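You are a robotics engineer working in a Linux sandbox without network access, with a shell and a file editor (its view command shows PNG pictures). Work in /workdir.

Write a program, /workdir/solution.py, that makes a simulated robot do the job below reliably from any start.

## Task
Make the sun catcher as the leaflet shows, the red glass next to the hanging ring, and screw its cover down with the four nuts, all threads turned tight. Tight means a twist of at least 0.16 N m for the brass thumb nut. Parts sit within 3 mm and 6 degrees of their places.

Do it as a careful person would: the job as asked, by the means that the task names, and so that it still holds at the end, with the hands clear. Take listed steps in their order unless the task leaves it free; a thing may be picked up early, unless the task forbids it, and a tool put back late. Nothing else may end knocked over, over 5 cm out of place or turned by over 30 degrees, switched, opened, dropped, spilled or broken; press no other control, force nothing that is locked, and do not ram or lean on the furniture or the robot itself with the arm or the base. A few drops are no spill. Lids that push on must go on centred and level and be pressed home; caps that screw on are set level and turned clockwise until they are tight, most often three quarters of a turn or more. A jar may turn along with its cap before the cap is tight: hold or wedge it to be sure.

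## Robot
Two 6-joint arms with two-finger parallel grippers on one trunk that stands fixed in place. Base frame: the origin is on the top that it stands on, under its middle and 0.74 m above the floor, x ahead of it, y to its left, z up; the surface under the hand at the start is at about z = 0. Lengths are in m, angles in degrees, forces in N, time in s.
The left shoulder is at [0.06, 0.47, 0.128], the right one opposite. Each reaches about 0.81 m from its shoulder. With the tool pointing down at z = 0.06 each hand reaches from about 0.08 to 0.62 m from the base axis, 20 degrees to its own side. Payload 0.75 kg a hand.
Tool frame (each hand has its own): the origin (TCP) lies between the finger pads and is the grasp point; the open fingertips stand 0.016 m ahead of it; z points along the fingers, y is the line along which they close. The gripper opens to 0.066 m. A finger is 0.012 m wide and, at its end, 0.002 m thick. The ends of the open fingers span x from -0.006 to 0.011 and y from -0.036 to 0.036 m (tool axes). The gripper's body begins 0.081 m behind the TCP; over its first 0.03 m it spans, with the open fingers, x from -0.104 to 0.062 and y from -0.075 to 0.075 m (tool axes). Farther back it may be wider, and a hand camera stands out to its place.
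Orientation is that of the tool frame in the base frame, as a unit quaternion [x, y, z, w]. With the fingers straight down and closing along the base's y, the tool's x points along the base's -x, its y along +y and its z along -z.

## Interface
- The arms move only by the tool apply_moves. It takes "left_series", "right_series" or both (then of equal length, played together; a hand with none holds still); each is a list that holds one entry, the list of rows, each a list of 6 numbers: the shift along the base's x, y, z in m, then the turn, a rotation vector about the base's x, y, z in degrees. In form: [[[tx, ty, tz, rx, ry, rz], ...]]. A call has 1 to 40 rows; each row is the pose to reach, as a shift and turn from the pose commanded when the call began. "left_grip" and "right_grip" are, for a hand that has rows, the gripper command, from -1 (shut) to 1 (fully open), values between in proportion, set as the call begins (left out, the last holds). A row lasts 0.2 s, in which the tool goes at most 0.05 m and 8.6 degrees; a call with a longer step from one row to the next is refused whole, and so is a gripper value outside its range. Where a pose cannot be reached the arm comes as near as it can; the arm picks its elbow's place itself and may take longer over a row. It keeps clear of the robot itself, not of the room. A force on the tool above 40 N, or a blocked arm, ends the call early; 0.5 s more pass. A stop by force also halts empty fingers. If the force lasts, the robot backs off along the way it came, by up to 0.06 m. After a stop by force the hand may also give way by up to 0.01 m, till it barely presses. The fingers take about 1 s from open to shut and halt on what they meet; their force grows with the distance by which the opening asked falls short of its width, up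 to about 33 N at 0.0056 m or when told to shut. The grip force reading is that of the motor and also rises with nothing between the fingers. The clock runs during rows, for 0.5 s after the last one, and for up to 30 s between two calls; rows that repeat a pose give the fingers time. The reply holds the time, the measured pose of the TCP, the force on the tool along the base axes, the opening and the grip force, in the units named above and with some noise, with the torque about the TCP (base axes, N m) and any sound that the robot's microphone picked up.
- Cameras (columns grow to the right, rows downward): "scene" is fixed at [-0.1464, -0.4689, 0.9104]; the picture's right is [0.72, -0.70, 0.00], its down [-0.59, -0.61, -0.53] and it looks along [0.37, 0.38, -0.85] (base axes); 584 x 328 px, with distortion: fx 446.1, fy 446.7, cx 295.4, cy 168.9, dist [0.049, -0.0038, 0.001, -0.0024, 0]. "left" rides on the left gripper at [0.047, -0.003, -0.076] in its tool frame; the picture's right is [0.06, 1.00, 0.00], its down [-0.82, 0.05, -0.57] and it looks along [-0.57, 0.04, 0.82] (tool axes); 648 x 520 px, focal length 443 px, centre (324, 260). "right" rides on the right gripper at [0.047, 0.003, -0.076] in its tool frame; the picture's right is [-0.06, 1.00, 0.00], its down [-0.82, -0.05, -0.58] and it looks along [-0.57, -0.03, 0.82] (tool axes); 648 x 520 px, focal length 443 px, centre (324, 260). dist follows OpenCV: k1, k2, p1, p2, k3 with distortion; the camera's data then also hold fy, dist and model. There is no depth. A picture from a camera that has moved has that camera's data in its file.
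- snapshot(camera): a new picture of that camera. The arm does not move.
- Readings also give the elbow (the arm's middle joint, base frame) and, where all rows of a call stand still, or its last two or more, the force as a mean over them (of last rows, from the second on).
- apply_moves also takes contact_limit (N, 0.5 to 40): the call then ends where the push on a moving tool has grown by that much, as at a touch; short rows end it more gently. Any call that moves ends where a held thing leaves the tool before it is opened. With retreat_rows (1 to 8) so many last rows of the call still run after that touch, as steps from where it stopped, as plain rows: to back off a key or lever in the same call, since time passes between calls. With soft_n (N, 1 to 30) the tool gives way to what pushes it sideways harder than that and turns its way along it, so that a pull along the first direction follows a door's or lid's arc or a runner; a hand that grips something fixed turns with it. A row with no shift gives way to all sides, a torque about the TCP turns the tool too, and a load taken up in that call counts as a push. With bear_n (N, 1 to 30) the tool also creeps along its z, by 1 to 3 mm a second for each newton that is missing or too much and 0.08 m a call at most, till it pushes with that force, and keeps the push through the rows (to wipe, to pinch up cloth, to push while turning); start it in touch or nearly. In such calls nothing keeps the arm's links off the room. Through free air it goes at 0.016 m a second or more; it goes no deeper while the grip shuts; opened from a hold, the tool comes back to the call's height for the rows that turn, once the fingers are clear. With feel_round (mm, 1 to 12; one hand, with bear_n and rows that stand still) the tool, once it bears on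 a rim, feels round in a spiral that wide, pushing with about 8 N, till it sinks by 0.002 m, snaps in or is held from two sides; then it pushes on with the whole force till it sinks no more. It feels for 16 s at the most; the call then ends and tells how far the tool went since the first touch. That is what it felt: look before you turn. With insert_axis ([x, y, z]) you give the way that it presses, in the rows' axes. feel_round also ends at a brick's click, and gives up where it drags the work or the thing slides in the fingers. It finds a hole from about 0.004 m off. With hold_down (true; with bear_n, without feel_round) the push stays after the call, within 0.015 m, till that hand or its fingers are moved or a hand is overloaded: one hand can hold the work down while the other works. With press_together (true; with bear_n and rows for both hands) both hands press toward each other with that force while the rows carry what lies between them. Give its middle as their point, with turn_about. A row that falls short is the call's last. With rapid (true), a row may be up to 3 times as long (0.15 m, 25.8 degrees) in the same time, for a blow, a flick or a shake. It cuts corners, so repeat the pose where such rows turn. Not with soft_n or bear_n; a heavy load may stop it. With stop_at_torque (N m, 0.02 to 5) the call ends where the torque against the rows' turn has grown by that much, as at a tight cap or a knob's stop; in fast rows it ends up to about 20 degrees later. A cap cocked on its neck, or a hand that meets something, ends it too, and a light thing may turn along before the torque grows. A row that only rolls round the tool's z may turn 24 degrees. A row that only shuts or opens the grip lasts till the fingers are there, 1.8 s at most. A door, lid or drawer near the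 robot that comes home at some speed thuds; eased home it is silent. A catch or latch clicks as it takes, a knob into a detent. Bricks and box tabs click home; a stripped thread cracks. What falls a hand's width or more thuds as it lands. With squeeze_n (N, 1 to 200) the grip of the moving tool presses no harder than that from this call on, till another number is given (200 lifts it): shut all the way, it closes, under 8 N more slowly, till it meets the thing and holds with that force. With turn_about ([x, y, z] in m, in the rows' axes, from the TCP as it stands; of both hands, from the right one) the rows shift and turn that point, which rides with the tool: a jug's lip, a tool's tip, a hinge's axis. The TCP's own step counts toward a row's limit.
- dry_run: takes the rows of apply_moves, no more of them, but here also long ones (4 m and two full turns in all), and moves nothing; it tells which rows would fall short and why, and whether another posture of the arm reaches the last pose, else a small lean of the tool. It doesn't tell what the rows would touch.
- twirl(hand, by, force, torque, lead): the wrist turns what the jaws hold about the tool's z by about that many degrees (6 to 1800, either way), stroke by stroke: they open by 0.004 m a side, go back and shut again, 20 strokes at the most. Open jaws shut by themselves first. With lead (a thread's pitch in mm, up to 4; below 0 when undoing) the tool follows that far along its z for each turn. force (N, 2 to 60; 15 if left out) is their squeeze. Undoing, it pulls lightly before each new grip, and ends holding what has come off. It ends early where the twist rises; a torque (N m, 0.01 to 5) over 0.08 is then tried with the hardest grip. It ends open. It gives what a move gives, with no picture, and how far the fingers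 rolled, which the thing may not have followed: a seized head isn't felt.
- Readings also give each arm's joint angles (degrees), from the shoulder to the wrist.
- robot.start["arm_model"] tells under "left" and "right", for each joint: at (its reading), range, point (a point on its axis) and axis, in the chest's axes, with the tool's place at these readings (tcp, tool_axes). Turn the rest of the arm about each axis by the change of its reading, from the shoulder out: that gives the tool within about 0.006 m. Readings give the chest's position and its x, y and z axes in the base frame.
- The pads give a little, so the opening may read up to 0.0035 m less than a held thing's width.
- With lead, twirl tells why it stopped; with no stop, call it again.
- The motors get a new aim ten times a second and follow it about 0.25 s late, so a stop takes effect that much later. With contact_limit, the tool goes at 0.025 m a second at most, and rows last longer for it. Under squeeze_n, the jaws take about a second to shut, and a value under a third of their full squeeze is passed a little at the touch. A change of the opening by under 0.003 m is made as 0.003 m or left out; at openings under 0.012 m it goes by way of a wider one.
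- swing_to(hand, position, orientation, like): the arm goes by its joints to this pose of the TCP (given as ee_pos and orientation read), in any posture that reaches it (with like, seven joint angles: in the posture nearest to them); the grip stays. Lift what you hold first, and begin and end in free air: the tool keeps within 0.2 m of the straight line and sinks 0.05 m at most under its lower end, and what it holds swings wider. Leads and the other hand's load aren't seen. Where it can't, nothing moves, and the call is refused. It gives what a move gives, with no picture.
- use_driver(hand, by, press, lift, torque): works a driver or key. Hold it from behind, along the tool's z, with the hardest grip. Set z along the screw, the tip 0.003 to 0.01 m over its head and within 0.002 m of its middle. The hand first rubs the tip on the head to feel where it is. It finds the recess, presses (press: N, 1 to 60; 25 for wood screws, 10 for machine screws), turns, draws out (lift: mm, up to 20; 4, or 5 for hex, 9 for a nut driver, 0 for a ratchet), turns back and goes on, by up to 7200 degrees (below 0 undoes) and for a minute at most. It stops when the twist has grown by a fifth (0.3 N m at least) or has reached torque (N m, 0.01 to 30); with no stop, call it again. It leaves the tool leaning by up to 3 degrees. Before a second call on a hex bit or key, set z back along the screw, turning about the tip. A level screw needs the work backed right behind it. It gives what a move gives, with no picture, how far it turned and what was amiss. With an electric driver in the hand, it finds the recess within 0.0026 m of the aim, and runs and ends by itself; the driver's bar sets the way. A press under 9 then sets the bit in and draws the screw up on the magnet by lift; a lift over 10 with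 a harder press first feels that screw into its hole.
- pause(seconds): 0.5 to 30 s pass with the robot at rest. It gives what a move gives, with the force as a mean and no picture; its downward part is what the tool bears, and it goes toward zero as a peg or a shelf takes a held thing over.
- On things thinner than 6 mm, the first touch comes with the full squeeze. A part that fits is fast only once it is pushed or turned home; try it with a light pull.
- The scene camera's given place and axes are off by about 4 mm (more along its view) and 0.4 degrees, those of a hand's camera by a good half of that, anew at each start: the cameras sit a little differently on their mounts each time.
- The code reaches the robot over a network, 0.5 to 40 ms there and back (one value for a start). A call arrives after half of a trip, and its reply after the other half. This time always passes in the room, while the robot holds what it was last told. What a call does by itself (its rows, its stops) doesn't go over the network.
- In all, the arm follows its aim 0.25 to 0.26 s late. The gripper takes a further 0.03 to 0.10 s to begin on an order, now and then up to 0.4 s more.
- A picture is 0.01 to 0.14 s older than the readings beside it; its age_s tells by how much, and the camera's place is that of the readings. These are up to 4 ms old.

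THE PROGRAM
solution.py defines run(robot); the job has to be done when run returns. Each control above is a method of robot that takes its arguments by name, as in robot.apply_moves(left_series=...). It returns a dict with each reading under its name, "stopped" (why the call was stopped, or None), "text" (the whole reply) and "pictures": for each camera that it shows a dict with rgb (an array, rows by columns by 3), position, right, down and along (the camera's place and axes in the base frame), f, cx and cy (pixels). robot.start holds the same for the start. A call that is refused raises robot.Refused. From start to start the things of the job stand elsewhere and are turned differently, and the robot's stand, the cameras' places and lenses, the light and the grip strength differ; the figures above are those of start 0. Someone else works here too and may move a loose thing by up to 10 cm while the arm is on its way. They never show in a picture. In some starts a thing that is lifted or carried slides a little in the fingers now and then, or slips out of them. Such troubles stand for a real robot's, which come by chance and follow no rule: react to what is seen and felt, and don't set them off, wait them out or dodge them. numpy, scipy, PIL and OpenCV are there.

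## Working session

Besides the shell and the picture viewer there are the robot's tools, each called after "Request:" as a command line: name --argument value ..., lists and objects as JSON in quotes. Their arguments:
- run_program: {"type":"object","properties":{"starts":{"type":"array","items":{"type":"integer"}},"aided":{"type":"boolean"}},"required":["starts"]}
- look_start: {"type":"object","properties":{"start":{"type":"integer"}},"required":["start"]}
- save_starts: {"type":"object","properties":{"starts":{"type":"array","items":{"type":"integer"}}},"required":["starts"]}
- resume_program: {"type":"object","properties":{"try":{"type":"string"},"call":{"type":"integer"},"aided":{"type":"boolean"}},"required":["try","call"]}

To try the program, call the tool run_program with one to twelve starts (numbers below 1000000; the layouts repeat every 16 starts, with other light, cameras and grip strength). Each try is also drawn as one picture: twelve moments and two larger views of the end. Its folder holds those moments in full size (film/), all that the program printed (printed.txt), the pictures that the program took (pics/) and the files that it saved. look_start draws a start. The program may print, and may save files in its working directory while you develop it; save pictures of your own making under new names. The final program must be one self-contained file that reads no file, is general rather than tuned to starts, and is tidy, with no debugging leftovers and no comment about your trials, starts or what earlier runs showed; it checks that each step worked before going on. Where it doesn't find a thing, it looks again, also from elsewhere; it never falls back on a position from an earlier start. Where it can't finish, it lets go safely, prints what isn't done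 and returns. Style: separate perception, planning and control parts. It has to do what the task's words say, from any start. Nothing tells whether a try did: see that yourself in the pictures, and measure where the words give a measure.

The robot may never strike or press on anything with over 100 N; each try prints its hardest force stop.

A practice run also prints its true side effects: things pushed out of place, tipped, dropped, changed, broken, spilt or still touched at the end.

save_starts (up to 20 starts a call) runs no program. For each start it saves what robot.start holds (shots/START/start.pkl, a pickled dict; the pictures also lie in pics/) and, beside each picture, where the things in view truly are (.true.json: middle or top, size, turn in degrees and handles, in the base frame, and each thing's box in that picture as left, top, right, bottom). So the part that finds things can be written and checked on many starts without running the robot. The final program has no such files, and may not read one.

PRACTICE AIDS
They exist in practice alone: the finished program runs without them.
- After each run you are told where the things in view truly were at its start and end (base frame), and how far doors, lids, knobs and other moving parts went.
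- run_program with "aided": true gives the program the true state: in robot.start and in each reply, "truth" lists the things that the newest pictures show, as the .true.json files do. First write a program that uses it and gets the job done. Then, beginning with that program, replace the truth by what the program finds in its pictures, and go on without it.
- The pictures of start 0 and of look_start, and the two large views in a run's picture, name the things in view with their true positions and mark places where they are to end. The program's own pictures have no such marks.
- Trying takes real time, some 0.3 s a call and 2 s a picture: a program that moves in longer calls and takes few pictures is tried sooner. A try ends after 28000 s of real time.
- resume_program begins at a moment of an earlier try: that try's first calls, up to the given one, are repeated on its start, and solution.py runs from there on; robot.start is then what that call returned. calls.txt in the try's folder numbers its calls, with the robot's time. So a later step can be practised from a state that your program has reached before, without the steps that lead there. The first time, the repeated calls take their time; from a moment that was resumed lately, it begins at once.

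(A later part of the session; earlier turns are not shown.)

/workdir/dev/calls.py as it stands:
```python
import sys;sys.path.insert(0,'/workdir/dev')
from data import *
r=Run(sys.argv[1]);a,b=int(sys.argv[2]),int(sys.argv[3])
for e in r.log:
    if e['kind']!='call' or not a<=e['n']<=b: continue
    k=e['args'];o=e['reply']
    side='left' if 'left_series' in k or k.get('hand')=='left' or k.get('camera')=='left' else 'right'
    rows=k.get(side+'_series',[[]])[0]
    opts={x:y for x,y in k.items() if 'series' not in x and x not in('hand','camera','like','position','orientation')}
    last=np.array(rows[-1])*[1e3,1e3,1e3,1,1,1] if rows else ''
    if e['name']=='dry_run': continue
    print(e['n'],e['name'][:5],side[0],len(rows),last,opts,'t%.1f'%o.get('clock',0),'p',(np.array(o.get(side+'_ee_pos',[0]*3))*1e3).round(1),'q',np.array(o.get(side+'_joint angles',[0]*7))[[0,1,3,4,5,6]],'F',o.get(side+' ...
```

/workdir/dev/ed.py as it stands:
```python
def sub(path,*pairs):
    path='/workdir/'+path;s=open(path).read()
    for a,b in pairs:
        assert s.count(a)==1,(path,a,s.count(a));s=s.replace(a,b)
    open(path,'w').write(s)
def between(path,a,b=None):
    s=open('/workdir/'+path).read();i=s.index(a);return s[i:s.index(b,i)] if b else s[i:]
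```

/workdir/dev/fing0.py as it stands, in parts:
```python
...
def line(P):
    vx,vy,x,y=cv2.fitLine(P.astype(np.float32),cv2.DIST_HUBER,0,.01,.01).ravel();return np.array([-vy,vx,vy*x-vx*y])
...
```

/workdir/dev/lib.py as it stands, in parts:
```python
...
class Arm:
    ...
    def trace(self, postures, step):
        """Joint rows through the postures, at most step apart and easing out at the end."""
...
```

View /workdir/runs/025_start10/film.png

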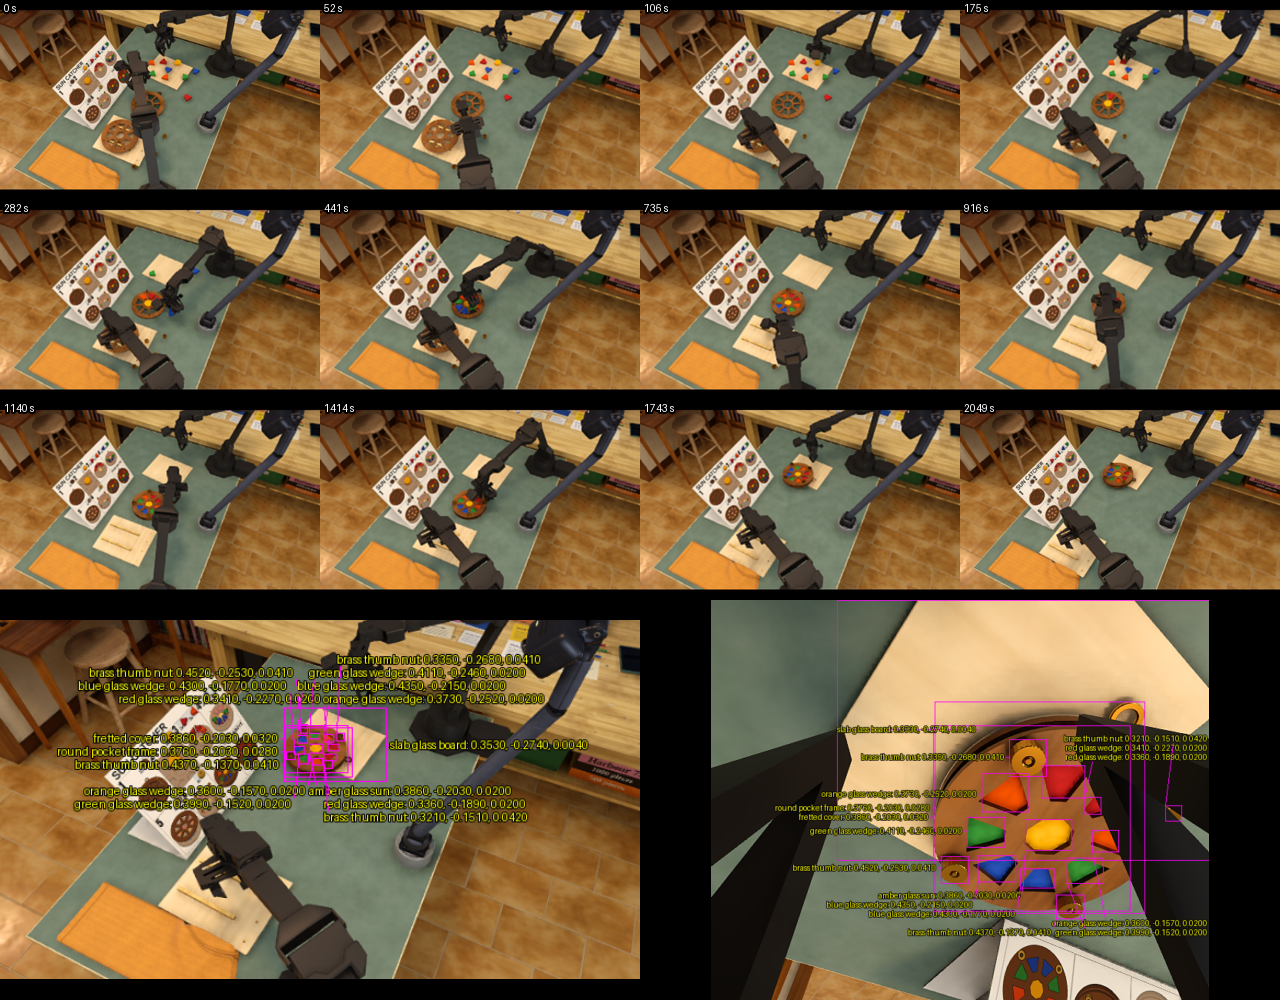

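```bash
cd /workdir && sed -n '893,1100p' runs/025_start10/trace.txt | grep -v "settle\|wind" | cut -c1-190 | head -150
```

```text
 994 1464.1  DONE brass2 state 994 [334 8 13 y-110 t0]
 994 1464.1  tighten brass1
 999 1470.5    track #1061 False <0.0 0.0 0.0|0.0 0.0 0.0>
 999 1470.5    refit #1061 -> <3.0 -3.2 4.6|0.3 0.2 0.2> s0.07 v1.00 
 999 1470.5    find_frame (334 8 13)
1002 1473.4      find_plate #1064 -> fit([308 1 27 y2 t0] s0.93 v0.94 n532) 
1005 1475.7      find_plate #1067 -> fit([308 1 27 y2 t0] s0.93 v0.77 n636) 
1008 1479.2      find_plate #1070 -> fit([308 1 27 y3 t0] s0.92 v0.74 n619) 
1011 1484.4      find_plate #1073 -> fit([308 1 26 y2 t0] s0.92 v0.74 n625) 
1015 1492.0      find_plate #1078 -> fit([309 1 27 y2 t0] s0.92 v0.76 n627) 
1018 1497.1      find_plate #1081 -> fit([308 1 27 y2 t0] s0.96 v0.65 n462) 
1021 1499.3      find_plate #1084 -> fit([308 1 27 y2 t0] s0.93 v0.76 n632) 
1024 1502.8      find_plate #1087 -> fit([308 1 27 y2 t0] s0.93 v0.75 n633) 
1027 1508.0      find_plate #1090 -> fit([308 1 27 y2 t0] s0.93 v0.76 n632) 
1027 1508.0    confirm brass1 None
1030 1511.3      refit #1093 -> <2.0 -3.2 -1.3|0.4 0.2 0.1> s0.10 v1.00 
1030 1511.3      sits #1093 brass1 -> False 
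1033 1514.7      refit #1096 -> <-3.3 2.6 1.7|-0.6 -0.2 0.1> s0.12 v1.00 
1033 1514.7      sits #1096 brass1 -> False 
1036 1519.9      refit #1099 -> <0.5 1.0 5.7|0.4 0.4 0.0> s0.15 v1.00 
1036 1519.9      sits #1099 brass1 -> False 
1036 1519.9    = False 
1036 1519.9    start_nut brass1
1036 1519.9      seek brass1
1036 1519.9        examine L brass (247 56 33)
1042 1526.7          find_solid #1102 #1105 -> None 
1042 1526.7        examine R brass (306 -102 12)
1050 1536.9          find_solid #1110 #1113 -> fit([310 -78 34 y-17 t2] s0.89 v1.00 n177) 
1050 1536.9          track #1110 True <0.3 3.8 0.0|0.1 0.2 -1.3>
1050 1536.9          attitude_of_nut  -> [310 -78 34 y180 t2] 
1050 1536.9        = [310 -78 34 y180 t2] 
1050 1536.9      = R [310 -78 34 y180 t2] 
1050 1536.9      take R brass1 [310 -78 34 y180 t2]
1052 1538.5        grip R 0.033 -> 33.0 
1052 1538.5        grasp R -> w 22 pitch -2 lean 0 room 87 stretch 465 stops 2 
1054 1539.8        refit #1117 -> <-0.2 0.6 0.2|-0.6 0.4 -0.4> s0.85 v1.00 
1058 1543.1        grip R 0.000 -> 21.4 
1059 1544.4        refit #1122 -> <0.1 -0.2 -0.7|2.6 1.3 1.0> s0.86 v0.73 
1059 1544.4      bring R brass1 R
1062 1547.3        refit #1125 -> <0.2 0.0 -0.5|2.0 -0.0 -0.7> s0.90 v0.72 
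1062 1547.3        track #1125 False <0.0 0.0 0.0|0.0 0.0 0.0>
1062 1547.3        find_frame (309 4 12)
1067 1555.5          find_plate #1130 -> None 
1070 1558.1          find_plate #1133 -> None 
1073 1561.2          find_plate #1136 -> None 
1076 1563.7          find_plate #1139 -> None 
1079 1567.4          find_plate #1142 -> None 
1082 1570.0          find_plate #1146 -> fit([385 -208 34 y8 t0] s0.94 v0.92 n398) 
1085 1572.3          find_plate #1149 -> fit([384 -209 34 y8 t0] s0.94 v0.98 n450) 
1088 1575.5          find_plate #1152 -> fit([385 -208 35 y8 t0] s0.95 v0.98 n459) 
1091 1579.1          find_plate #1155 -> fit([385 -208 34 y8 t0] s0.93 v0.98 n450) 
1094 1582.9          find_plate #1158 -> fit([385 -208 34 y8 t0] s0.95 v0.98 n457) 
1097 1588.0          find_plate #1161 -> None 
1100 1593.4          find_plate #1164 -> None 
1103 1598.9          find_plate #1167 -> None 
1106 1602.1          find_plate #1170 -> None 
1109 1608.5          find_plate #1173 -> None 
1112 1613.5          find_plate #1176 -> None 
1115 1616.5          find_plate #1179 -> None 
1115 1616.5        !! find_frame the frame is nowhere to be seen
1115 1616.5      !! bring the frame is nowhere to be seen
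1115 1616.5    !! start_nut the frame is nowhere to be seen
1115 1616.5    recover 
1117 1618.9      grip R 0.008 -> 8.0 
1122 1624.0    start_nut brass1
1122 1624.0      seek brass1
1122 1624.0        examine R brass (310 -188 12)
1128 1629.8          find_solid #1189 #1192 -> None 
1128 1629.8        examine R brass (275 -219 12)
1134 1636.4          refit #1195 #1198 -> <0.0 0.0 0.3|0.3 -0.4 -12.0> s0.69 v1.00 
1134 1636.4          refit #1195 #1198 -> <-0.0 0.0 0.0|-0.3 0.1 22.2> s0.69 v1.00 
1134 1636.4          find_solid #1195 #1198 -> fit([280 -218 13 y7 t23] s0.69 v1.00 n104) 
1137 1641.8          refit #1195 #1198 #1201 -> <-0.0 0.1 -0.2|-0.7 -1.0 30.2> s0.59 v1.00 
1137 1641.8          refit #1195 #1198 #1201 -> <0.3 0.7 -1.3|18.4 -8.0 -11.1> s0.63 v1.00 
1137 1641.8          find_solid #1195 #1198 #1201 -> fit([280 -218 12 y28 t19] s0.63 v1.00 n149) 
1137 1641.8          attitude_of_nut  -> [279 -218 15 y-165 t161] 
1137 1641.8        = [279 -218 15 y-165 t161] 
1137 1641.8      = R [279 -218 15 y-165 t161] 
1137 1641.8      take R brass1 [279 -218 15 y-165 t161]
1139 1643.7        grip R 0.033 -> 33.0 
1139 1643.7        grasp R -> w 22 pitch -23 lean 138 room 59 stretch 336 stops 2 
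1141 1648.0        refit #1205 -> <2.2 0.3 -1.2|0.1 0.7 -0.6> s0.31 v1.00 
1141 1648.0      !! take the part is no longer where it was
1141 1648.0    !! start_nut the part is no longer where it was
1141 1648.0    recover 
1143 1649.6    start_nut brass1
1143 1649.6      seek brass1
1143 1649.6        examine R brass (279 -218 15)
1149 1659.4          refit #1211 #1214 -> <0.0 0.1 0.2|1.7 -0.6 -1.6> s0.63 v1.00 
1149 1659.4          refit #1211 #1214 -> <0.2 0.1 -0.2|1.9 -0.2 -7.0> s0.61 v1.00 
1149 1659.4          find_solid #1211 #1214 -> fit([279 -218 14 y-20 t30] s0.61 v1.00 n107) 
1152 1664.9          refit #1211 #1214 #1217 -> <0.0 -0.0 -0.2|1.3 -0.0 26.3> s0.61 v1.00 
1152 1664.9          refit #1211 #1214 #1217 -> <0.0 0.0 0.1|-0.6 -0.4 19.6> s0.63 v1.00 
1152 1664.9          find_solid #1211 #1214 #1217 -> fit([280 -217 12 y30 t31] s0.63 v1.00 n160) 
1152 1664.9          attitude_of_nut  -> [279 -219 15 y-118 t149] 
1152 1664.9        = [279 -219 15 y-118 t149] 
1152 1664.9      = R [279 -219 15 y-118 t149] 
1152 1664.9      take R brass1 [279 -219 15 y-118 t149]
1154 1666.9        grip R 0.033 -> 33.0 
1154 1666.9        grasp R -> w 22 pitch 3 lean 146 room 89 stretch 337 stops 2 
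1156 1669.9        refit #1221 -> <0.0 -0.8 0.5|1.8 -0.7 -0.1> s0.77 v1.00 
1162 1675.7      !! take the right arm was stopped: stopped in row 4 (right hand): the force on the tool passed its limit at 50 N (the readings are from after the stop); the commanded pose i
1162 1675.7    !! start_nut the right arm was stopped: stopped in row 4 (right hand): the force on the tool passed its limit at 50 N (the readings are from after the stop); the commanded pos
1162 1675.7    recover 
1163 1677.2    start_nut brass1
1163 1677.2      seek brass1
1163 1677.2        examine R brass (279 -219 15)
1169 1683.1          refit #1231 #1234 -> <0.4 0.2 0.1|5.9 -13.8 32.2> s0.57 v1.00 
1169 1683.1          refit #1231 #1234 -> <-0.1 0.0 0.8|1.1 1.7 0.2> s0.57 v1.00 
1169 1683.1          find_solid #1231 #1234 -> fit([282 -215 12 y33 t40] s0.57 v1.00 n104) 
1172 1688.6          refit #1231 #1234 #1237 -> <-0.1 0.5 -0.5|8.0 1.3 15.8> s0.58 v1.00 
1172 1688.6          refit #1231 #1234 #1237 -> <0.2 -0.0 1.1|-3.1 -1.6 2.2> s0.56 v1.00 
1172 1688.6          find_solid #1231 #1234 #1237 -> fit([282 -215 13 y-12 t25] s0.56 v1.00 n143) 
1172 1688.6        examine R brass (237 -73 12)
1178 1695.1          find_solid #1240 #1243 -> None 
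1178 1695.1        examine R brass (314 -127 12)
1184 1701.3          refit #1246 #1249 -> <-0.2 -0.1 0.6|-1.1 0.4 -2.5> s0.76 v1.00 
1184 1701.3          refit #1246 #1249 -> <0.0 0.0 -0.1|-0.0 -0.1 1.8> s0.78 v1.00 
1184 1701.3          find_solid #1246 #1249 -> fit([319 -152 44 y-2 t1] s0.78 v1.00 n185) 
1184 1701.3          track #1246 False <0.0 0.0 0.0|0.0 0.0 0.0>
1184 1701.3          track #1249 False <0.0 0.0 0.0|0.0 0.0 0.0>
1184 1701.3          find_frame (319 -152 44)
1187 1705.3            find_plate #1252 -> fit([384 -205 35 y6 t0] s0.96 v0.81 n463) 
1190 1707.8            find_plate #1255 -> fit([384 -205 35 y6 t0] s0.87 v0.74 n606) 
1190 1707.8          attitude_of_nut  -> [319 -152 44 y-9 t1] 
1190 1707.8        = [319 -152 44 y-9 t1] 
1190 1707.8        examine R brass (345 -272 12)
1196 1713.1          refit #1258 #1261 -> <0.0 -0.2 0.6|2.6 -0.1 11.6> s0.88 v1.00 
1196 1713.1          find_solid #1258 #1261 -> fit([332 -269 43 y-11 t1] s0.88 v1.00 n198) 
1196 1713.1          track #1258 False <0.0 0.0 0.0|0.0 0.0 0.0>
1196 1713.1          track #1261 False <0.0 0.0 0.0|0.0 0.0 0.0>
1196 1713.1          find_frame (332 -269 43)
1199 1717.3            find_plate #1264 -> fit([384 -205 35 y6 t0] s0.93 v0.99 n447) 
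1202 1719.8            find_plate #1267 -> fit([385 -204 35 y6 t0] s0.86 v0.75 n598) 
1202 1719.8          attitude_of_nut  -> [332 -269 43 y105 t1] 
1202 1719.8        = [332 -269 43 y105 t1] 
1202 1719.8        examine R brass (457 -118 12)
1208 1725.6          refit #1270 #1273 -> <-0.0 0.0 0.1|0.2 0.1 1.3> s0.78 v1.00 
1208 1725.6          refit #1270 #1273 -> <-0.0 -0.0 0.0|-0.0 0.2 -6.1> s0.76 v1.00 
1208 1725.6          find_solid #1270 #1273 -> fit([437 -139 41 y15 t6] s0.76 v1.00 n158) 
1208 1725.6          track #1270 True <-0.0 0.6 -5.0|0.3 -0.5 -0.3>
1208 1725.6          attitude_of_nut  -> [437 -139 41 y30 t6] 
1208 1725.6        = [437 -139 41 y30 t6] 
1208 1725.6        examine L brass (225 -25 12)
1216 1737.0          find_solid #1278 #1281 -> None 
1216 1737.0        examine R brass (355 -316 12)
1224 1746.7          find_solid #1287 #1290 -> None 
1224 1746.7        examine R brass (449 -169 12)
1230 1752.9          refit #1293 #1296 -> <-0.4 -0.5 1.1|-2.1 2.3 1.5> s0.82 v1.00 
1230 1752.9          refit #1293 #1296 -> <0.0 0.0 -0.0|-0.6 0.5 -0.0> s0.85 v1.00 
```

```bash
cd /workdir && cat > dev/jumps.py <<'E'
import sys,pickle,numpy as np
W=lambda x,p=360:(x+p/2)%p-p/2
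def cover(o):
    for t in o.get('truth') or []:
        if 'cover' in t['name'] and abs(t['centre'][2]-.024)<.0045 and abs(t['centre'][1])<.15: return t
for name in sys.argv[2:]:
    st,log=pickle.load(open(f'/workdir/runs/{name}/log.pkl','rb'));last=None
    for e in log:
        if e['kind']!='call' or e['name']=='dry_run': continue
        c=cover(e['reply'])
        if not c: continue
        if last:
            d=(np.array(c['centre'])-last[1]['centre'])*1e3;y=W(c['yaw']-last[1]['yaw'])
            if np.linalg.norm(d)>float(sys.argv[1]) or abs(y)>float(sys.argv[1]):
                k=e['args'];side='left' if 'left_series' in k or k.get('hand')=='left' or k.get('camera')=='left' else 'right';rows=k.get(side+'_series',[[[0]*6]])[0]
                print(name[4:],last[0],e['n'],e['name'][:5],side[0],len(rows),(np.array(rows[-1])*[1e3,1e3,1e3,1,1,1]).round(),'grip',k.get(side+'_grip'),'w',e['reply'].get(side+'_grip_width'),'d',d.round(),y)
        last=(e['n'],c)
E
python dev/jumps.py 5.5 $(ls runs | grep ^025) | head -70; python dev/calls.py 025_start10 984 999 | cut -c1-250
```

```text
start10 990 991 apply l 3 [ -0.  -0.  -0.   1.   0. -12.] grip None w 0.0214 d [-12.  -4.   0.] -10.0
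start10 991 992 apply l 3 [ -0.  -0.  -0.   1.   0. -12.] grip None w 0.0214 d [-16.  -3.   0.] -12.0
start15 588 589 apply l 22 [  -0.   -0.   -2.   13.  -11. -169.] grip None w 0.0213 d [-7. -1.  0.] 4.0
start15 589 590 apply l 2 [0. 0. 0. 0. 0. 0.] grip 0.25151515151515147 w 0.0408 d [-5. -4.  0.] 2.0
start18 707 708 apply l 34 [  -0.   -0.   -1.   -5.  -19. -329.] grip None w 0.0 d [4. 5. 0.] -6.0
start19 933 934 apply r 3 [ -0.  -0.  -0.  -0.   1. -12.] grip None w 0.0214 d [ 1. -7.  0.] -7.0
start19 1103 1104 apply l 3 [ -0.  -0.  -0.  -0.  -1. -12.] grip None w 0.0215 d [-2. 14.  0.] -9.0
start20 990 991 apply r 3 [ -0.  -0.  -0.   0.   0. -12.] grip None w 0.0214 d [  4. -12.   0.] -10.0
start21 1134 1135 apply r 3 [ -0.  -0.  -0.  -0.   1. -12.] grip None w 0.0 d [-6.  6.  0.] -2.0
start29 963 964 apply l 3 [ -0.  -0.  -0.   0.  -0. -12.] grip None w 0.0 d [ 5. -4.  0.] -2.0
start7 1020 1021 apply l 3 [ -0.  -0.  -0.   1.   0. -12.] grip None w 0.0 d [8. 4. 0.] -2.0
start7 1171 1172 apply r 3 [ -0.  -0.  -0.   0.  -0. -12.] grip None w 0.0 d [4. 6. 0.] -3.0
start7 1222 1223 apply r 3 [ -0.  -0.  -0.   0.  -0. -12.] grip None w 0.0 d [-5.  8.  0.] 1.0
start7 1284 1285 apply l 3 [ -0.  -0.  -0.   1.   0. -12.] grip None w 0.0 d [ 6. -7.  0.] -2.0
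984 apply l 3 [ -0.    -0.    -0.     1.01   0.32 -11.95] {} t1453.1 p [304.3  87.3  66.4] q [59.6 23.9 88.2 -5.3 68.1 18.9] F [-3.4, 5.6, -0.5] T [-0.05, -0.1, 0.09] w 0.0413 
985 apply l 3 [ -0.    -0.    -0.     1.01   0.32 -11.95] {} t1454.2 p [304.5  86.8  66.5] q [59.6 24.1 87.9 -5.3 68.4  6.6] F [-3.3, 5.7, 1.0] T [0.1, -0.02, 0.09] w 0.0413 
986 snaps l 0  {} t0.0 p [0. 0. 0.] q [0 0 0 0 0 0] F None T None w None 
987 apply l 5 [ -2.73  -2.64 -20.97   0.39   0.34   0.52] {} t1455.9 p [301.7  82.3  47.3] q [60.1 26.1 88.5 -5.2 66.   7.4] F [-1.0, 3.1, 2.0] T [0.08, 0.14, -0.11] w 0.0413 
988 apply l 1 [ 5.21 -3.27 14.6  -1.71 -1.02 -0.29] {} t1456.6 p [302.7  81.6  48.2] q [60.2 26.1 88.3 -5.5 66.   7.4] F [1.3, -0.5, -4.8] T [0.05, 0.07, 0.14] w 0.0413 
989 apply l 2 [0. 0. 0. 0. 0. 0.] {'left_grip': -1.0} t1457.9 p [303.2  80.8  48.5] q [60.2 26.1 88.2 -5.4 65.8  7.1] F [1.9, -3.5, -0.3] T [0.21, -0.09, 0.08] w 0.0218 
990 apply l 3 [ -0.    -0.    -0.     1.15   0.05 -11.94] {} t1459.0 p [304.7  82.4  48.7] q [59.9 26.1 88.2 -5.4 66.  -4.2] F [1.7, -4.6, -0.7] T [0.11, 0.01, 0.35] w 0.0214 
991 apply l 3 [ -0.    -0.    -0.     1.15   0.05 -11.94] {} t1460.2 p [306.6  82.9  49.1] q [ 59.7  26.1  88.2  -5.5  65.8 -16.3] F [3.6, -3.7, -0.3] T [0.11, 0.02, 0.41] w 0.0214 
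992 apply l 3 [ -0.    -0.    -0.     1.15   0.05 -11.94] {} t1461.3 p [307.   82.5  49.2] q [ 59.6  26.   88.2  -5.3  65.7 -28.2] F [2.3, -2.8, -0.3] T [0.0, -0.13, 0.42] w 0.0214 
993 apply l 2 [0. 0. 0. 0. 0. 0.] {'left_grip': 0.2545454545454544} t1462.8 p [306.6  81.2  50.5] q [ 59.7  25.9  88.2  -5.3  65.6 -29. ] F [3.1, -4.6, -3.3] T [-0.02, 0.02, 0.09] w 0.0413 
994 apply l 4 [ 0.  0. 28.  0.  0.  0.] {} t1464.1 p [303.7  81.5  75.2] q [ 60.2  24.2  85.9  -5.5  70.2 -29. ] F [1.3, 0.1, -5.4] T [-0.08, -0.07, -0.07] w 0.0413 
996 swing l 0  {} t1465.0 p [304.   80.9  75.5] q [ 60.2  24.2  85.9  -5.5  70.  -29. ] F [1.8, -2.7, -1.5] T [0.12, -0.01, 0.02] w 0.0413 
997 apply l 14 [109.52 -34.87 -10.55  -5.19  -1.73  68.39] {'left_grip': 0.28181818181818197} t1468.3 p [409.3  43.8  65. ] q [52.5 44.8 51.9 -5.2 83.6 29.8] F [-10.3, 12.6, -1.8] T [-0.03, -0.11, -0.17] w 0.0413 
998 apply l 3 [ -0.    -0.    -0.     1.02   0.46 -11.95] {} t1469.4 p [411.1  43.9  65.7] q [52.4 44.8 51.8 -5.3 83.5 18.7] F [-4.6, 4.7, 0.2] T [-0.04, 0.06, 0.11] w 0.0413 
999 apply l 3 [ -0.    -0.    -0.     1.02   0.46 -11.95] {} t1470.5 p [411.2  43.8  65.6] q [52.4 44.8 51.8 -5.3 83.5  6.8] F [-3.4, 3.6, -0.1] T [-0.09, 0.01, 0.13] w 0.0413 
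```

```bash
cd /workdir && cat > dev/tight.py <<'E'
import sys,pickle,numpy as np,re
W=lambda x,p=360:(x+p/2)%p-p/2
def state(o,side):
    T=o.get('truth') or [];p=np.array(o[side+'_ee_pos'])
    N=[t for t in T if 'nut' in t['name']];C=[t for t in T if 'cover' in t['name']]
    if not N or not C: return None
    return min(N,key=lambda t:np.linalg.norm(np.array(t['centre'])[:2]-p[:2])),C[0]
for name in sys.argv[1:]:
    st,log=pickle.load(open(f'/workdir/runs/{name}/log.pkl','rb'))
    marks=[(int(l.split()[0]),l.split()[3][-1]) for l in open(f'/workdir/runs/{name}/trace.txt') if re.match(r' *\d+ +[\d.]+ +tighten brass',l)]
    if not marks: continue
    print('==',name);line='';fr=[];prev=None;held=False;last=None
    for e in log:
        if e['kind']!='call' or e['n']<=marks[0][0] or e['name']!='apply_moves': continue
        k=e['args'];o=e['reply'];side='left' if 'left_series' in k else 'right'
        rows=np.array(k[side+'_series'][0]);g=k.get(side+'_grip');s=state(o,side);m=[x for x in marks if x[0]<e['n']][-1]
        if g==-1:
            if m!=last: line+='\n%d n%s%s g%.0f'%(e['n'],m[1],side[0],o[side+'_grip_force'])
            last=m;line+=' |';prev=s;held=True
        elif g is not None: held=False
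        elif 11<abs(rows[-1,5])<13 and len(rows)==3:
            t=o[side+'_ft_torque'][2]
            if not held: fr.append(t);continue
            d=''
            if s and prev:
                a=-W(s[0]['yaw']-prev[0]['yaw']-s[1]['yaw']+prev[1]['yaw']);c=-W(s[1]['yaw']-prev[1]['yaw'])
                d=("'" if a>=7 else '`' if a>=3 else '')+('c%.0f'%c if abs(c)>=3 else '')
            line+=' %.0f%s%s'%(100*(t-np.mean(fr)),d,'!' if o[side+'_grip_width']<.015 else '');prev=s
    print(line[1:])
E
python dev/tight.py 025_start7 025_start8 025_start19 025_start20 025_start21 025_start29 | cut -c1-260
```

```text
== 025_start7
859 n0r g20 | -4' 1' -5' -6' 1' -2' 4' -5' 2' 4' 1` 8` 15' 12` | 17 24` 7 11 18 -4
900 n2l g20 | 14' 13` 8 8` 3' 14'
918 n1l g20 | -1' -4' -1' -1' -2' 4' 1' 3' 3' -3' 1` 3' 14' 19' | 7 21' 8 5
957 n3r g20 | 4' 8' 20' 20' 6 13 12 4
975 n0r g20 | 1 18 10 14 14 -1 26
995 n2l g20 | 6' 17` 11 14 15 9 21
1013 n1l g20 | 9 13 14 6 24 7 22 -9! 2! 0!
1037 n3r g20 | 10 6' 12' 6` 3` 5 7` 7` 6 13` 23` 8 12 1 | 16 14 1 20
1075 n0r g20 | 11` 6` 4 12 14` 1 13 11` 14 8 14` -0 4 14` | 20 10 7 18 9 18
1116 n2l g20 | 3 20 7 13 18 12 20
1133 n1l g20 | 4' 3' 4` 9` 7` 15` 1` 12 16` 2 12
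1158 n3r g20 | 11` 11` 6 14` 8` 2 14 17` 12 9 24 9 20 -14c3!
1195 n3r g20 | 20 17 5 17 15 5 25
1213 n0r g20 | 11` 5' 6' 7' -2` 8` 9` 5` 19 -17! -2! 1! 1! 0!
1253 n0r g20 | 4` 13` 19 0 23 11 10 18
1273 n2l g20 | 11 1' 2' 7' 4` 6` 12 18` 20` 18 6 -16! -3!
1332 n1l g20 | -2` 6` 10` 7` -2 13` 9 5 11 8 10 15 11 13 | 5 16 9
1372 n3r g20 | 7 15 10 4 25 10 8 20 12 14
1393 n0r g20 | 17 11 6 26 15 10 23 8 22
1414 n2l g20 | 13' 10 12 18' 12 5 23 12 11
1434 n1l g20 | 6 22 11 10 17 9 18
1454 n3r g20 | 12 12 23 17 7 21 10 18
== 025_start8
825 n0l g32 | 3' 4' -0' -0' 2' 3' 6' 5' 6' 9' 16' 18' 18' 22' | 8 29` 36'
864 n2r g34 | 14' 18' 19' 20' 24' 25' 31'
884 n1l g32 | -2' -1' -1' 2' 8' 8' 18` 24' 32'
905 n3r g33 | 1' 2' 5' 1' 3' 2' 3' 2' -0' 1' 4' 5' -0' 10' | 13' 26' 31'
945 n0l g33 | 37 18
959 n2r g32 | 26' 36'
974 n1l g33 | 10 43 22
989 n3r g33 | 31` 39'
1003 n0l g33 | 37 31
1017 n2r g33 | 24` 17 32`
1034 n1l g33 | 10 34 31
1049 n3r g33 | 19 30
== 025_start19
906 n0r g33 | 4' 6' 7' 7' 7' 1' 5' 2' 1' 4' 8' 8' 19' 26' | 18` 20 28' 22`c7
947 n2l g33 | 16' 17' 19' 19' 22' 26' 34'
968 n1r g33 | -1' 1' 2' 2' 4' 2' 5' 5' 5' 2' 2' 8' 2' 4' | 8' 6' 9' 20' 24' 27' 15 32`
1012 n3l g33 | 11' 29' 17 35`
1028 n0l g33 | 29 17 27 26 25 33
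1044 n2l g33 | 20' 20' 32' 13 37`
1061 n1r g33 | 35` 37'
1075 n3l g33 | 13 33` 33`
1088 n0l g34 | 32 18
1102 n2l g32 | 34' 29c9
1140 n1r g33 | 24 9 25 27 9 30
1159 n3l g33 | 27 36
== 025_start20
841 n0l g33 | 6' 2' 6' 6' 5' 6' 2' 9' 10' 11' 15' 18' 18' 20' | 6 20` 29'
881 n2r g33 | 17' 16' 15' 15' 21' 8 25` 34'
902 n1l g33 | 8' 8' 6' 8' 12' 9' 14' 28' 36'
925 n3r g33 | 7' 7' 3' 0' 2' 0' 4' 6' 3' 7' 5' 13' 11` 18' | 10 25` 31' 35'
967 n0l g32 | 22 6 12 20 5 29
987 n2r g33 | 17' 19' 26' 30c10 15 12 30
1025 n1l g33 | 15 -1 27 9 7 18 2 26
1046 n3r g33 | 32` 10 25
1063 n0l g33 | 5 28 17 7 22 8 32
1083 n2r g33 | 10 26 18 12 27 18 19
1102 n1l g34 | 25 10 9 20 0 26
1120 n3r g33 | 35 38`
== 025_start21
874 n0l g24 | 1' 1' 4' 1' 4' 2' 1' 10' 14' 16' 10' 19' 26' 31'
902 n2r g24 | 7' 9' 5' 9' 13' 17' 19' 27' 26' 18 21 25
929 n1l g24 | 6' 4' 2' 2' 5' 5' 15' 18' 18 15' 26` 9 28
956 n3r g24 | -0' 5' 4' 4' 2' 2' 5' 4' 5' 8' 7' 19' 16` 17' | 10' 19' 8`
995 n0l g24 | 7 30 17 28 24 5 26
1015 n2r g24 | 8` 20` 29'
1031 n1l g24 | 32 16 27 21 7 26
1049 n3r g24 | 16 27 16 26 17 6
1069 n0l g24 | 11 30 25 11 22 16 16
1090 n2r g24 | 24` 22` 14 31
1108 n1l g24 | 26 23 21 29 18 29
1128 n3r g24 | -0 24 14 15 26 13 -10!
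== 025_start29
806 n0r g33 | 4' 2' -1' 1' -1' 0' 6' 6' 6' 6' 9' 10' 11` 12' | 24' 2 22` 20' 21 14
850 n2l g33 | 17' 19' 21' 16` 20 28' 25` 11
868 n1l g33 | 3' 6' 7' 7' 7' 8' 9' 10' 13' 13' 16' 4' 8' 14' | 12' 21' 15` 6 26 23` 10
912 n3r g33 | 10' 9' 12' 8' 9` 16 24` 18 8 25` 17
933 n0r g33 | -0 28` 18' 4' 20` 4` 26`
953 n2l g33 | 6' 8' 8` 3' 9' 26' 16` 1 16 7 -7! -1! -1! 2!
994 n2l g33 | 12` 19' 20' 25' 20` 7 33
1013 n1l g33 | 14' 10` 18` 20' 16' 11' 14` 10
1034 n3r g33 | 9' 13' 11' 12` 11 23` 21` 13 23 23 10
1055 n0r g33 | 10' 6' 11` 3` 14` 14` 14` 11 12` 14`
1077 n2l g33 | 9' 10' 16' 16' 15` 10 20` 26` 13 23 22` 5
1100 n1l g33 | 14` 18 16` 18` 11 21` 18`
1117 n3l g34 | 3' 10' 11` 16` 21' 22` 7` 23 24` 12
1140 n0r g33 | 21 16` 10 30`
1156 n2l g33 | 14` 13' 10` 12 21 20` 9` 18 25` 8
1176 n1l g33 | 21 24 5 30 23 15
1195 n3r g33 | 8' 17' 7` 5 28`
```

```bash
cd /workdir && python - <<'E'
import sys; sys.path.insert(0,'dev')
from ed import *
sub('dev/tight.py',("fr=[];","fr={'left':[],'right':[]};Y={};"),("fr.append(t)","fr[side].append(t)"),("np.mean(fr)","np.mean(fr[side])"),
("            last=m;line+=' |';","            rel=W(s[0]['yaw']-s[1]['yaw']) if s else None\n            line+=' |%s'%('%+.0f|'%-W(rel-Y[m[1]]) if s and m[1] in Y else '')\n            last=m;"),
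("                d=(","                Y[m[1]]=W(s[0]['yaw']-s[1]['yaw'])\n                d=("))
E
python dev/tight.py 025_start7 025_start29 025_start15 025_start16 025_start18 | cut -c1-260
```

```text
== 025_start7
859 n0r g20 | -4' 1' -5' -6' 1' -2' 4' -5' 2' 4' 1` 8` 15' 12` |+1| 17 24` 7 11 18 -4
900 n2l g20 | 18' 16` 12 12` 6' 18'
918 n1l g20 | 1' -2' 1' 1' 0' 6' 3' 5' 5' -1' 3` 5' 16' 21' |-0| 8 23' 10 7
957 n3r g20 | 4' 8' 20' 20' 6 12 12 4
975 n0r g20 |-4| 1 17 9 14 14 -1 26
995 n2l g20 |-8| 8' 19` 13 16 17 11 23
1013 n1l g20 |-0| 10 14 15 7 25 8 23 -8! 3! 1!
1037 n3r g20 |-6| 8 4' 10' 4` 1` 3 5` 5` 4 11` 21` 6 10 -1 |-2| 15 13 -0 19
1075 n0r g20 |-24| 9` 4` 2 10 12` -1 11 9` 12 6 12` -2 2 12` |-1| 19 9 6 17 8 17
1116 n2l g20 |-20| 5 22 9 15 20 14 22
1133 n1l g20 |-46| 6' 5' 6` 11` 9` 17` 3` 14 18` 4 14
1158 n3r g20 |-39| 9` 9` 4 12` 6` 0 12 15` 10 7 22 7 18 -16c3!
1195 n3r g20 |-0| 18 15 3 15 13 3 23
1213 n0r g20 |-42| 10` 4' 5' 6' -3` 7` 8` 4` 18 -18! -3! 0! 0! -1!
1253 n0r g20 |-1| 3` 12` 18 -1 22 10 9 17
1273 n2l g20 |-22| 13 3' 4' 9' 6` 8` 14 20` 22` 20 8 -14! -1!
1332 n1l g20 |-40| -0` 8` 12` 9` -0 15` 11 7 13 10 12 17 13 15 |-0| 6 17 10
1372 n3r g20 |-35| 5 13 8 2 23 8 6 18 10 12
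1393 n0r g20 |-21| 15 9 4 24 13 8 21 6 20
1414 n2l g20 |-21| 15' 12 14 20' 14 7 25 14 13
1434 n1l g20 |-1| 8 24 13 12 19 11 20
1454 n3r g20 |-2| 10 10 21 15 5 19 8 16
== 025_start29
806 n0r g33 | 4' 2' -1' 1' -1' 0' 6' 6' 6' 6' 9' 10' 11` 12' |-0| 24' 2 22` 20' 21 14
850 n2l g33 | 14' 15' 18' 12` 16 24' 21` 7
868 n1l g33 | 1' 4' 5' 5' 5' 6' 7' 8' 11' 11' 14' 2' 6' 12' |-1| 11' 20' 14` 5 25 22` 9
912 n3r g33 | 12' 12' 15' 10' 12` 18 26` 20 10 27` 20
933 n0r g33 |-38| 1 29` 19' 5' 21` 5` 27`
953 n2l g33 |-37| 4' 6' 6` 1' 7' 24' 14` -1 14 5 -9! -3! -3! -0!
994 n2l g33 |-1| 10` 17' 18' 23' 18` 5 31
1013 n1l g33 |-56| 12' 8` 16` 18' 15' 10' 12` 8
1034 n3r g33 |-42| 12' 16' 13' 14` 13 26` 24` 16 26 26 12
1055 n0r g33 |-67| 13' 9' 14` 6` 17` 17` 17` 14 15` 17`
1077 n2l g33 |-51| 8' 9' 15' 15' 14` 9 19` 25` 12 22 21` 4
1100 n1l g33 |-26| 13` 17 15` 17` 10 20` 17`
1117 n3l g34 |-47| 2' 9' 10` 15` 20' 21` 6` 22 23` 11
1140 n0r g33 |-14| 24 19` 13 33`
1156 n2l g33 |-28| 13` 12' 9` 11 20 19` 8` 17 24` 7
1176 n1l g33 |-5| 20 22 4 28 22 14
1195 n3r g33 |-28| 11' 20' 10` 8 31`
== 025_start15
1247 n0l g25 | 2' 1' 1' -1' 2' -1' 5' 6' 8' 11' 18' 22' 14' 8 |-0| 9` 14
1286 n2r g25 | 14' 14' 11' 12` 22' 25' 26' 32'
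1306 n1l g25 | 4' 4' 7' 7' 7' 6' 17' 28' 22 10 19 7
1330 n3r g25 | 4' 6' 5' 6' 2' 12' -1' 9' 10' 15' 15' 24' 28' 24` |-0| 26 17` 10
1368 n0l g25 |-0| 13 7 17 11 24 21 8 26
1388 n2r g25 |-0| 18' 21' 28' 26` -3 30
1406 n1l g25 |-0| 30 18
1420 n3r g25 |+1| 16 25' 18` 9 25 19 14
1439 n0l g25 |-0| 16 3 29 11 18 -2
1457 n2r g25 |-1| 24 20` 7 32
1473 n1l g25 |-0| 23 14 10 23 14 20
1491 n3r g26 |-0| 18 8 30 18 16 20
== 025_start16
838 n0l g32 | 0' 1' 0' 6' 10' 5' 5' 0' 0' 4' 13' 11 15 27' |-0| 18 32`
878 n2r g33 | 8' 7' 7' 11' 10' 15' 18' 16' 10` 23' 16' 31'
901 n1r g33 | 8' -3' 4' 8' 4' 5' 1' 7' 10' 17' 17' 27' 29' 18 |-0| 32`
939 n3l g33 | 4' 0' 1' 0' 0' 14' 21' 24' 9 33
959 n0l g33 |-1| 6 28 12 15 16 10 36
978 n2r g33 |+1| 13' 20' 14` 7 35`
993 n1r g33 |-0| 26 21 20 26 14 31
1011 n3l g33 |-0| 22' 27' 15 15 30
1026 n0l g33 |-0| 1 25 19 14 31
1044 n2r g33 |-0| 41' 26'
1058 n1r g33 |+1| 28 19 8 30
1074 n3l g33 |-0| 6 24 30' 6 14 22 6
== 025_start18
838 n0l g21 | -1' 4' 0' 4' -3' 2' -1' 4' 4' 6' 4' 10' 2' 12' |+1| 4` 14` 12' 17' 24' 9 14 18 5
884 n2l g21 | 9' 16' 17' 5 19 19' 18` 4
902 n1l g21 | 19 8 13 7 2 26
921 n3r g21 | 1' 5' 1' 3' 6' -0' 6' 9' 18' 22' 17` 10 23 4
947 n0l g21 |-0| 14 10 27 10 16 17 3 23
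967 n2l g21 |-1| 11 22' 20' 11 15 20 12
984 n1l g21 |-0| 23 16 18 24 4 21
1003 n3r g21 |-0| 20` 12` 6 20 18 8
1021 n0l g21 |-0| 19 9 23 17 8 23
1038 n2l g21 |-0| 19 6 17 14 -1 17
1055 n1l g21 |-0| 14 12 6 14 6 14 17 12 19 4 15 16
1080 n3r g21 |+1| 8 23 14 14 17 9 21
1099 n0l g22 |-0| 16 6 15 18 1 19
1116 n2l g21 |-0| 18 18 6 24 13 16
1134 n1l g21 |-0| 18 14 6 16 12 16
1152 n3r g21 |+1| 5 18 14 1 22 6 16
```

```bash
cd /workdir && cat > dev/yaws.py <<'E'
import sys,pickle,numpy as np
W=lambda x,p=360:(x+p/2)%p-p/2
name,a,b=sys.argv[1],int(sys.argv[2]),int(sys.argv[3])
st,log=pickle.load(open(f'/workdir/runs/{name}/log.pkl','rb'));last={};cum={}
for e in log:
    if e['kind']!='call' or not a<=e['n']<=b or e['name']=='dry_run': continue
    o=e['reply'];T=o.get('truth') or [];C=[t for t in T if 'cover' in t['name']]
    if not C: continue
    c=C[0];k=e['args'];side='left' if 'left_series' in k or k.get('hand')=='left' or k.get('camera')=='left' else 'right';rows=k.get(side+'_series',[[[0]*6]])[0]
    out=''
    for t in T:
        if 'nut' in t['name'] and t['centre'][2]>.028:
            d=np.array(t['centre'])-c['centre'];i=int((np.degrees(np.arctan2(d[1],d[0]))-c['yaw'])%360//90);y=W(t['yaw']-c['yaw'])
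            if i in last:
                dd=-W(y-last[i]);cum[i]+=dd
            else: cum[i]=0
            last[i]=y
    s=' '.join('%d:%4.0f'%(i,cum[i]) for i in sorted(cum))
    if s!=globals().get('prev'): print(e['n'],'%.0f'%o.get('clock',0),e['name'][:5],side[0],(np.array(rows[-1])*[1e3,1e3,1e3,1,1,1]).round().astype(int),k.get(side+'_grip') and round(k[side+'_grip'],1),'|',s)
    prev=s
E
python dev/yaws.py 025_start29 826 965 | cut -c1-120
```

```text
826 1255 apply r [  0   0   0   0  -1 -12] None | 0:   0 1:   0 2:   0 3:   0
833 1262 apply r [  0   0   0   1   0 -12] None | 0:   9 1:   0 2:  -1 3:   0
834 1263 apply r [  0   0   0   1   0 -12] None | 0:  11 1:   0 2:   0 3:   1
835 1264 apply r [  0   0   0   1   0 -12] None | 0:  16 1:   1 2:  -1 3:   1
836 1266 apply r [  0   0   0   1   0 -12] None | 0:  24 1:   0 2:  -4 3:   1
837 1267 apply r [  0   0   0   1   0 -12] None | 0:  26 1:   0 2:  -4 3:   1
838 1268 apply r [  0   0   0   1   0 -12] None | 0:  27 1:   1 2:  -3 3:   2
839 1269 apply r [0 0 0 0 0 0] 0.3 | 0:  27 1:   1 2:  -4 3:   2
850 1284 apply l [0 0 0 0 0 0] -1.0 | 0:  27 1:   1 2:  -3 3:   2
851 1285 apply l [  0   0   0   0   0 -12] None | 0:  26 1:   0 2:   7 3:   1
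852 1286 apply l [  0   0   0   0   0 -12] None | 0:  25 1:   0 2:  18 3:   1
853 1288 apply l [  0   0   0   0   0 -12] None | 0:  25 1:   0 2:  28 3:   1
854 1289 apply l [  0   0   0   0   0 -12] None | 0:  25 1:   0 2:  31 3:   1
855 1290 apply l [  0   0   0   0   0 -12] None | 0:  25 1:   0 2:  32 3:   1
856 1291 apply l [  0   0   0   0   0 -12] None | 0:  25 1:   0 2:  39 3:   1
857 1292 apply l [  0   0   0   0   0 -12] None | 0:  25 1:   0 2:  44 3:   1
858 1293 apply l [  0   0   0   0   0 -12] None | 0:  25 1:   0 2:  45 3:   1
869 1310 apply l [  0   0   0   0   0 -12] None | 0:  25 1:  12 2:  45 3:   1
870 1311 apply l [  0   0   0   0   0 -12] None | 0:  25 1:  24 2:  45 3:   1
871 1312 apply l [  0   0   0   0   0 -12] None | 0:  25 1:  36 2:  45 3:   1
872 1313 apply l [  0   0   0   0   0 -12] None | 0:  25 1:  48 2:  45 3:   1
873 1314 apply l [  0   0   0   0   0 -12] None | 0:  25 1:  60 2:  45 3:   1
874 1316 apply l [  0   0   0   0   0 -12] None | 0:  25 1:  72 2:  45 3:   1
875 1317 apply l [  0   0   0   0   0 -12] None | 0:  24 1:  83 2:  45 3:   0
876 1318 apply l [  0   0   0   0   0 -12] None | 0:  24 1:  95 2:  45 3:   0
877 1319 apply l [  0   0   0   0   0 -12] None | 0:  24 1: 107 2:  45 3:   0
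878 1320 apply l [  0   0   0   0   0 -12] None | 0:  25 1: 119 2:  45 3:   1
879 1321 apply l [  0   0   0   0   0 -12] None | 0:  25 1: 131 2:  45 3:   1
880 1322 apply l [  0   0   0   0   0 -12] None | 0:  22 1: 141 2:  45 3:   0
881 1324 apply l [  0   0   0   0   0 -12] None | 0:  18 1: 153 2:  45 3:   0
882 1325 apply l [  0   0   0   0   0 -12] None | 0:  15 1: 162 2:  45 3:   1
883 1326 apply l [0 0 0 0 0 0] 0.3 | 0:  12 1: 161 2:  45 3:   1
892 1338 apply l [0 0 0 0 0 0] -1.0 | 0:  10 1: 161 2:  45 3:   0
893 1339 apply l [  0   0   0   0   0 -12] None | 0:   8 1: 169 2:  45 3:   0
894 1340 apply l [  0   0   0   0   0 -12] None | 0:   7 1: 178 2:  45 3:  -1
895 1341 apply l [  0   0   0   0   0 -12] None | 0:   6 1: 184 2:  45 3:  -3
896 1343 apply l [  0   0   0   0   0 -12] None | 0:   5 1: 185 2:  45 3:  -3
897 1344 apply l [  0   0   0   0   0 -12] None | 0:   5 1: 186 2:  45 3:  -3
898 1345 apply l [  0   0   0   0   0 -12] None | 0:   4 1: 189 2:  45 3:  -4
899 1346 apply l [  0   0   0   0   0 -12] None | 0:   3 1: 189 2:  45 3:  -4
900 1348 apply l [0 0 0 0 0 0] 0.3 | 0:   2 1: 189 2:  45 3:  -5
909 0 snaps r [0 0 0 0 0 0] None | 0:   2 1: 189 2:  24 3:  -5
912 1364 apply r [0 0 0 0 0 0] -1.0 | 0:   2 1: 188 2:  23 3:  -5
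913 1366 apply r [  0   0   0   1   0 -12] None | 0:   1 1: 187 2:  23 3:   6
914 1367 apply r [  0   0   0   1   0 -12] None | 0:   0 1: 185 2:  23 3:  18
915 1368 apply r [  0   0   0   1   0 -12] None | 0:  -3 1: 182 2:  23 3:  27
916 1369 apply r [  0   0   0   1   0 -12] None | 0:  -5 1: 179 2:  23 3:  36
917 1370 apply r [  0   0   0   1   0 -12] None | 0:  -7 1: 177 2:  23 3:  39
918 1371 apply r [  0   0   0   1   0 -12] None | 0:  -9 1: 176 2:  23 3:  41
919 1372 apply r [  0   0   0   1   0 -12] None | 0:  -9 1: 176 2:  23 3:  46
920 1374 apply r [  0   0   0   1   0 -12] None | 0: -10 1: 176 2:  23 3:  47
921 1375 apply r [  0   0   0   1   0 -12] None | 0: -11 1: 176 2:  23 3:  48
922 1376 apply r [  0   0   0   1   0 -12] None | 0: -10 1: 176 2:  23 3:  51
923 1378 apply r [  0   0   0   1   0 -12] None | 0: -11 1: 176 2:  23 3:  53
934 1393 apply r [  0   0   0   0  -1 -12] None | 0: -10 1: 176 2:  23 3:  53
935 1394 apply r [  0   0   0   0  -1 -12] None | 0:  -5 1: 176 2:  23 3:  53
936 1395 apply r [  0   0   0   0  -1 -12] None | 0:   3 1: 175 2:  23 3:  52
937 1396 apply r [  0   0   0   0  -1 -12] None | 0:  12 1: 171 2:  23 3:  47
938 1398 apply r [  0   0   0   0  -1 -12] None | 0:  18 1: 165 2:  23 3:  42
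939 1399 apply r [  0   0   0   0  -1 -12] None | 0:  21 1: 162 2:  23 3:  40
940 1400 apply r [  0   0   0   0  -1 -12] None | 0:  25 1: 160 2:  23 3:  37
941 1401 apply r [0 0 0 0 0 0] 0.3 | 0:  25 1: 160 2:  23 3:  36
942 1402 apply r [ 0  0 28  0  0  0] None | 0:  23 1: 159 2:  23 3:  35
950 0 snaps l [0 0 0 0 0 0] None | 0:  23 1: 159 2:   8 3:  35
953 1417 apply l [0 0 0 0 0 0] -1.0 | 0:  21 1: 157 2:   8 3:  32
954 1418 apply l [  0   0   0   0   0 -12] None | 0:  19 1: 155 2:  18 3:  30
955 1419 apply l [  0   0   0   0   0 -12] None | 0:  18 1: 153 2:  25 3:  28
956 1420 apply l [  0   0   0   0   0 -12] None | 0:  14 1: 151 2:  31 3:  24
957 1421 apply l [  0   0   0   0   0 -12] None | 0:  11 1: 150 2:  41 3:  22
958 1422 apply l [  0   0   0   0   0 -12] None | 0:   7 1: 147 2:  50 3:  20
959 1424 apply l [  0   0   0   0   0 -12] None | 0:   6 1: 146 2:  59 3:  21
960 1425 apply l [  0   0   0   0   0 -12] None | 0:   6 1: 145 2:  63 3:  21
961 1426 apply l [  0   0   0   0   0 -12] None | 0:   5 1: 144 2:  64 3:  20
962 1427 apply l [  0   0   0   0   0 -12] None | 0:   5 1: 143 2:  64 3:  20
963 1428 apply l [  0   0   0   0   0 -12] None | 0:   6 1: 144 2:  66 3:  21
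964 1430 apply l [  0   0   0   0   0 -12] None | 0:   4 1: 142 2:  62 3:  20
965 1431 apply l [  0   0   0   0   0 -12] None | 0:   3 1: 141 2:  61 3:  20
```

```bash
cd /workdir && cat > dev/creep.py <<'E'
import sys,pickle,numpy as np,re
W=lambda x,p=360:(x+p/2)%p-p/2
for name in sys.argv[1:]:
    st,log=pickle.load(open(f'/workdir/runs/{name}/log.pkl','rb'));last={};back={i:0 for i in range(4)};g=0;t0=None;rel=None;free=0
    marks=[int(l.split()[0]) for l in open(f'/workdir/runs/{name}/trace.txt') if re.match(r' *\d+ +[\d.]+ +(tighten|make_snug) brass',l)]
    if not marks: continue
    for e in log:
        if e['kind']!='call' or e['n']<marks[0] or e['name']=='dry_run': continue
        o=e['reply'];T=o.get('truth') or [];C=[t for t in T if 'cover' in t['name']];F=[t for t in T if 'frame' in t['name']]
        if not C: continue
        c=C[0];k=e['args'];side='left' if 'left_series' in k or k.get('hand')=='left' or k.get('camera')=='left' else 'right'
        if side+'_ee_pos' in o: p=np.array(o[side+'_ee_pos']);g=max(g,o[side+'_grip_force'])
        if F: rel=W(c['yaw']-F[0]['yaw'],90)
        for t in T:
            if 'nut' in t['name'] and t['centre'][2]>.028:
                d=np.array(t['centre'])-c['centre'];i=int((np.degrees(np.arctan2(d[1],d[0]))-c['yaw'])%360//90);y=W(t['yaw']-c['yaw'])
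                touched=np.linalg.norm(p[:2]-t['centre'][:2])<.03
                if i in last and not touched and not last[i][1]: back[i]+=-W(y-last[i][0])
                last[i]=(y,touched)
    print(name,'grip %.0f'%g,'creep',[round(b) for b in back.values()],'cover-frame yaw',rel,'visits',len(marks))
E
python dev/creep.py $(ls runs | grep -E '^02[015]')
```

```text
021_start10 grip 34 creep [0, -1, 0, 0] cover-frame yaw -1.0 visits 8
021_start11 grip 25 creep [-1, 0, 1, -1] cover-frame yaw 0.0 visits 12
021_start13 grip 32 creep [1, 1, 2, 0] cover-frame yaw 0.0 visits 12
021_start14 grip 34 creep [0, 0, 1, -1] cover-frame yaw 0.0 visits 12
021_start6 grip 34 creep [-1, 0, 0, 1] cover-frame yaw 0.0 visits 12
021_start7 grip 21 creep [-3, -8, -13, 2] cover-frame yaw 0.0 visits 19
021_start9 grip 34 creep [0, -1, -1, 2] cover-frame yaw 0.0 visits 12
025_start10 grip 34 creep [-1, 0, 0, -2] cover-frame yaw 0.0 visits 7
025_start12 grip 34 creep [-1, 1, 0, -1] cover-frame yaw 0.0 visits 12
025_start15 grip 26 creep [1, 1, 0, -2] cover-frame yaw 0.0 visits 12
025_start16 grip 34 creep [0, 0, -1, 0] cover-frame yaw 0.0 visits 12
025_start17 grip 34 creep [1, 1, 0, -1] cover-frame yaw 0.0 visits 12
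025_start18 grip 22 creep [2, 0, 0, 1] cover-frame yaw 1.0 visits 16
025_start19 grip 34 creep [-2, 0, -1, -2] cover-frame yaw 0.0 visits 13
025_start20 grip 34 creep [-2, -2, 1, -2] cover-frame yaw 0.0 visits 13
025_start21 grip 25 creep [-1, 1, 1, 0] cover-frame yaw 0.0 visits 12
025_start29 grip 34 creep [-91, -84, -86, -123] cover-frame yaw 0.0 visits 17
025_start7 grip 21 creep [-92, -86, -74, -82] cover-frame yaw 0.0 visits 23
025_start8 grip 34 creep [0, 0, 0, 1] cover-frame yaw 0.0 visits 12
```

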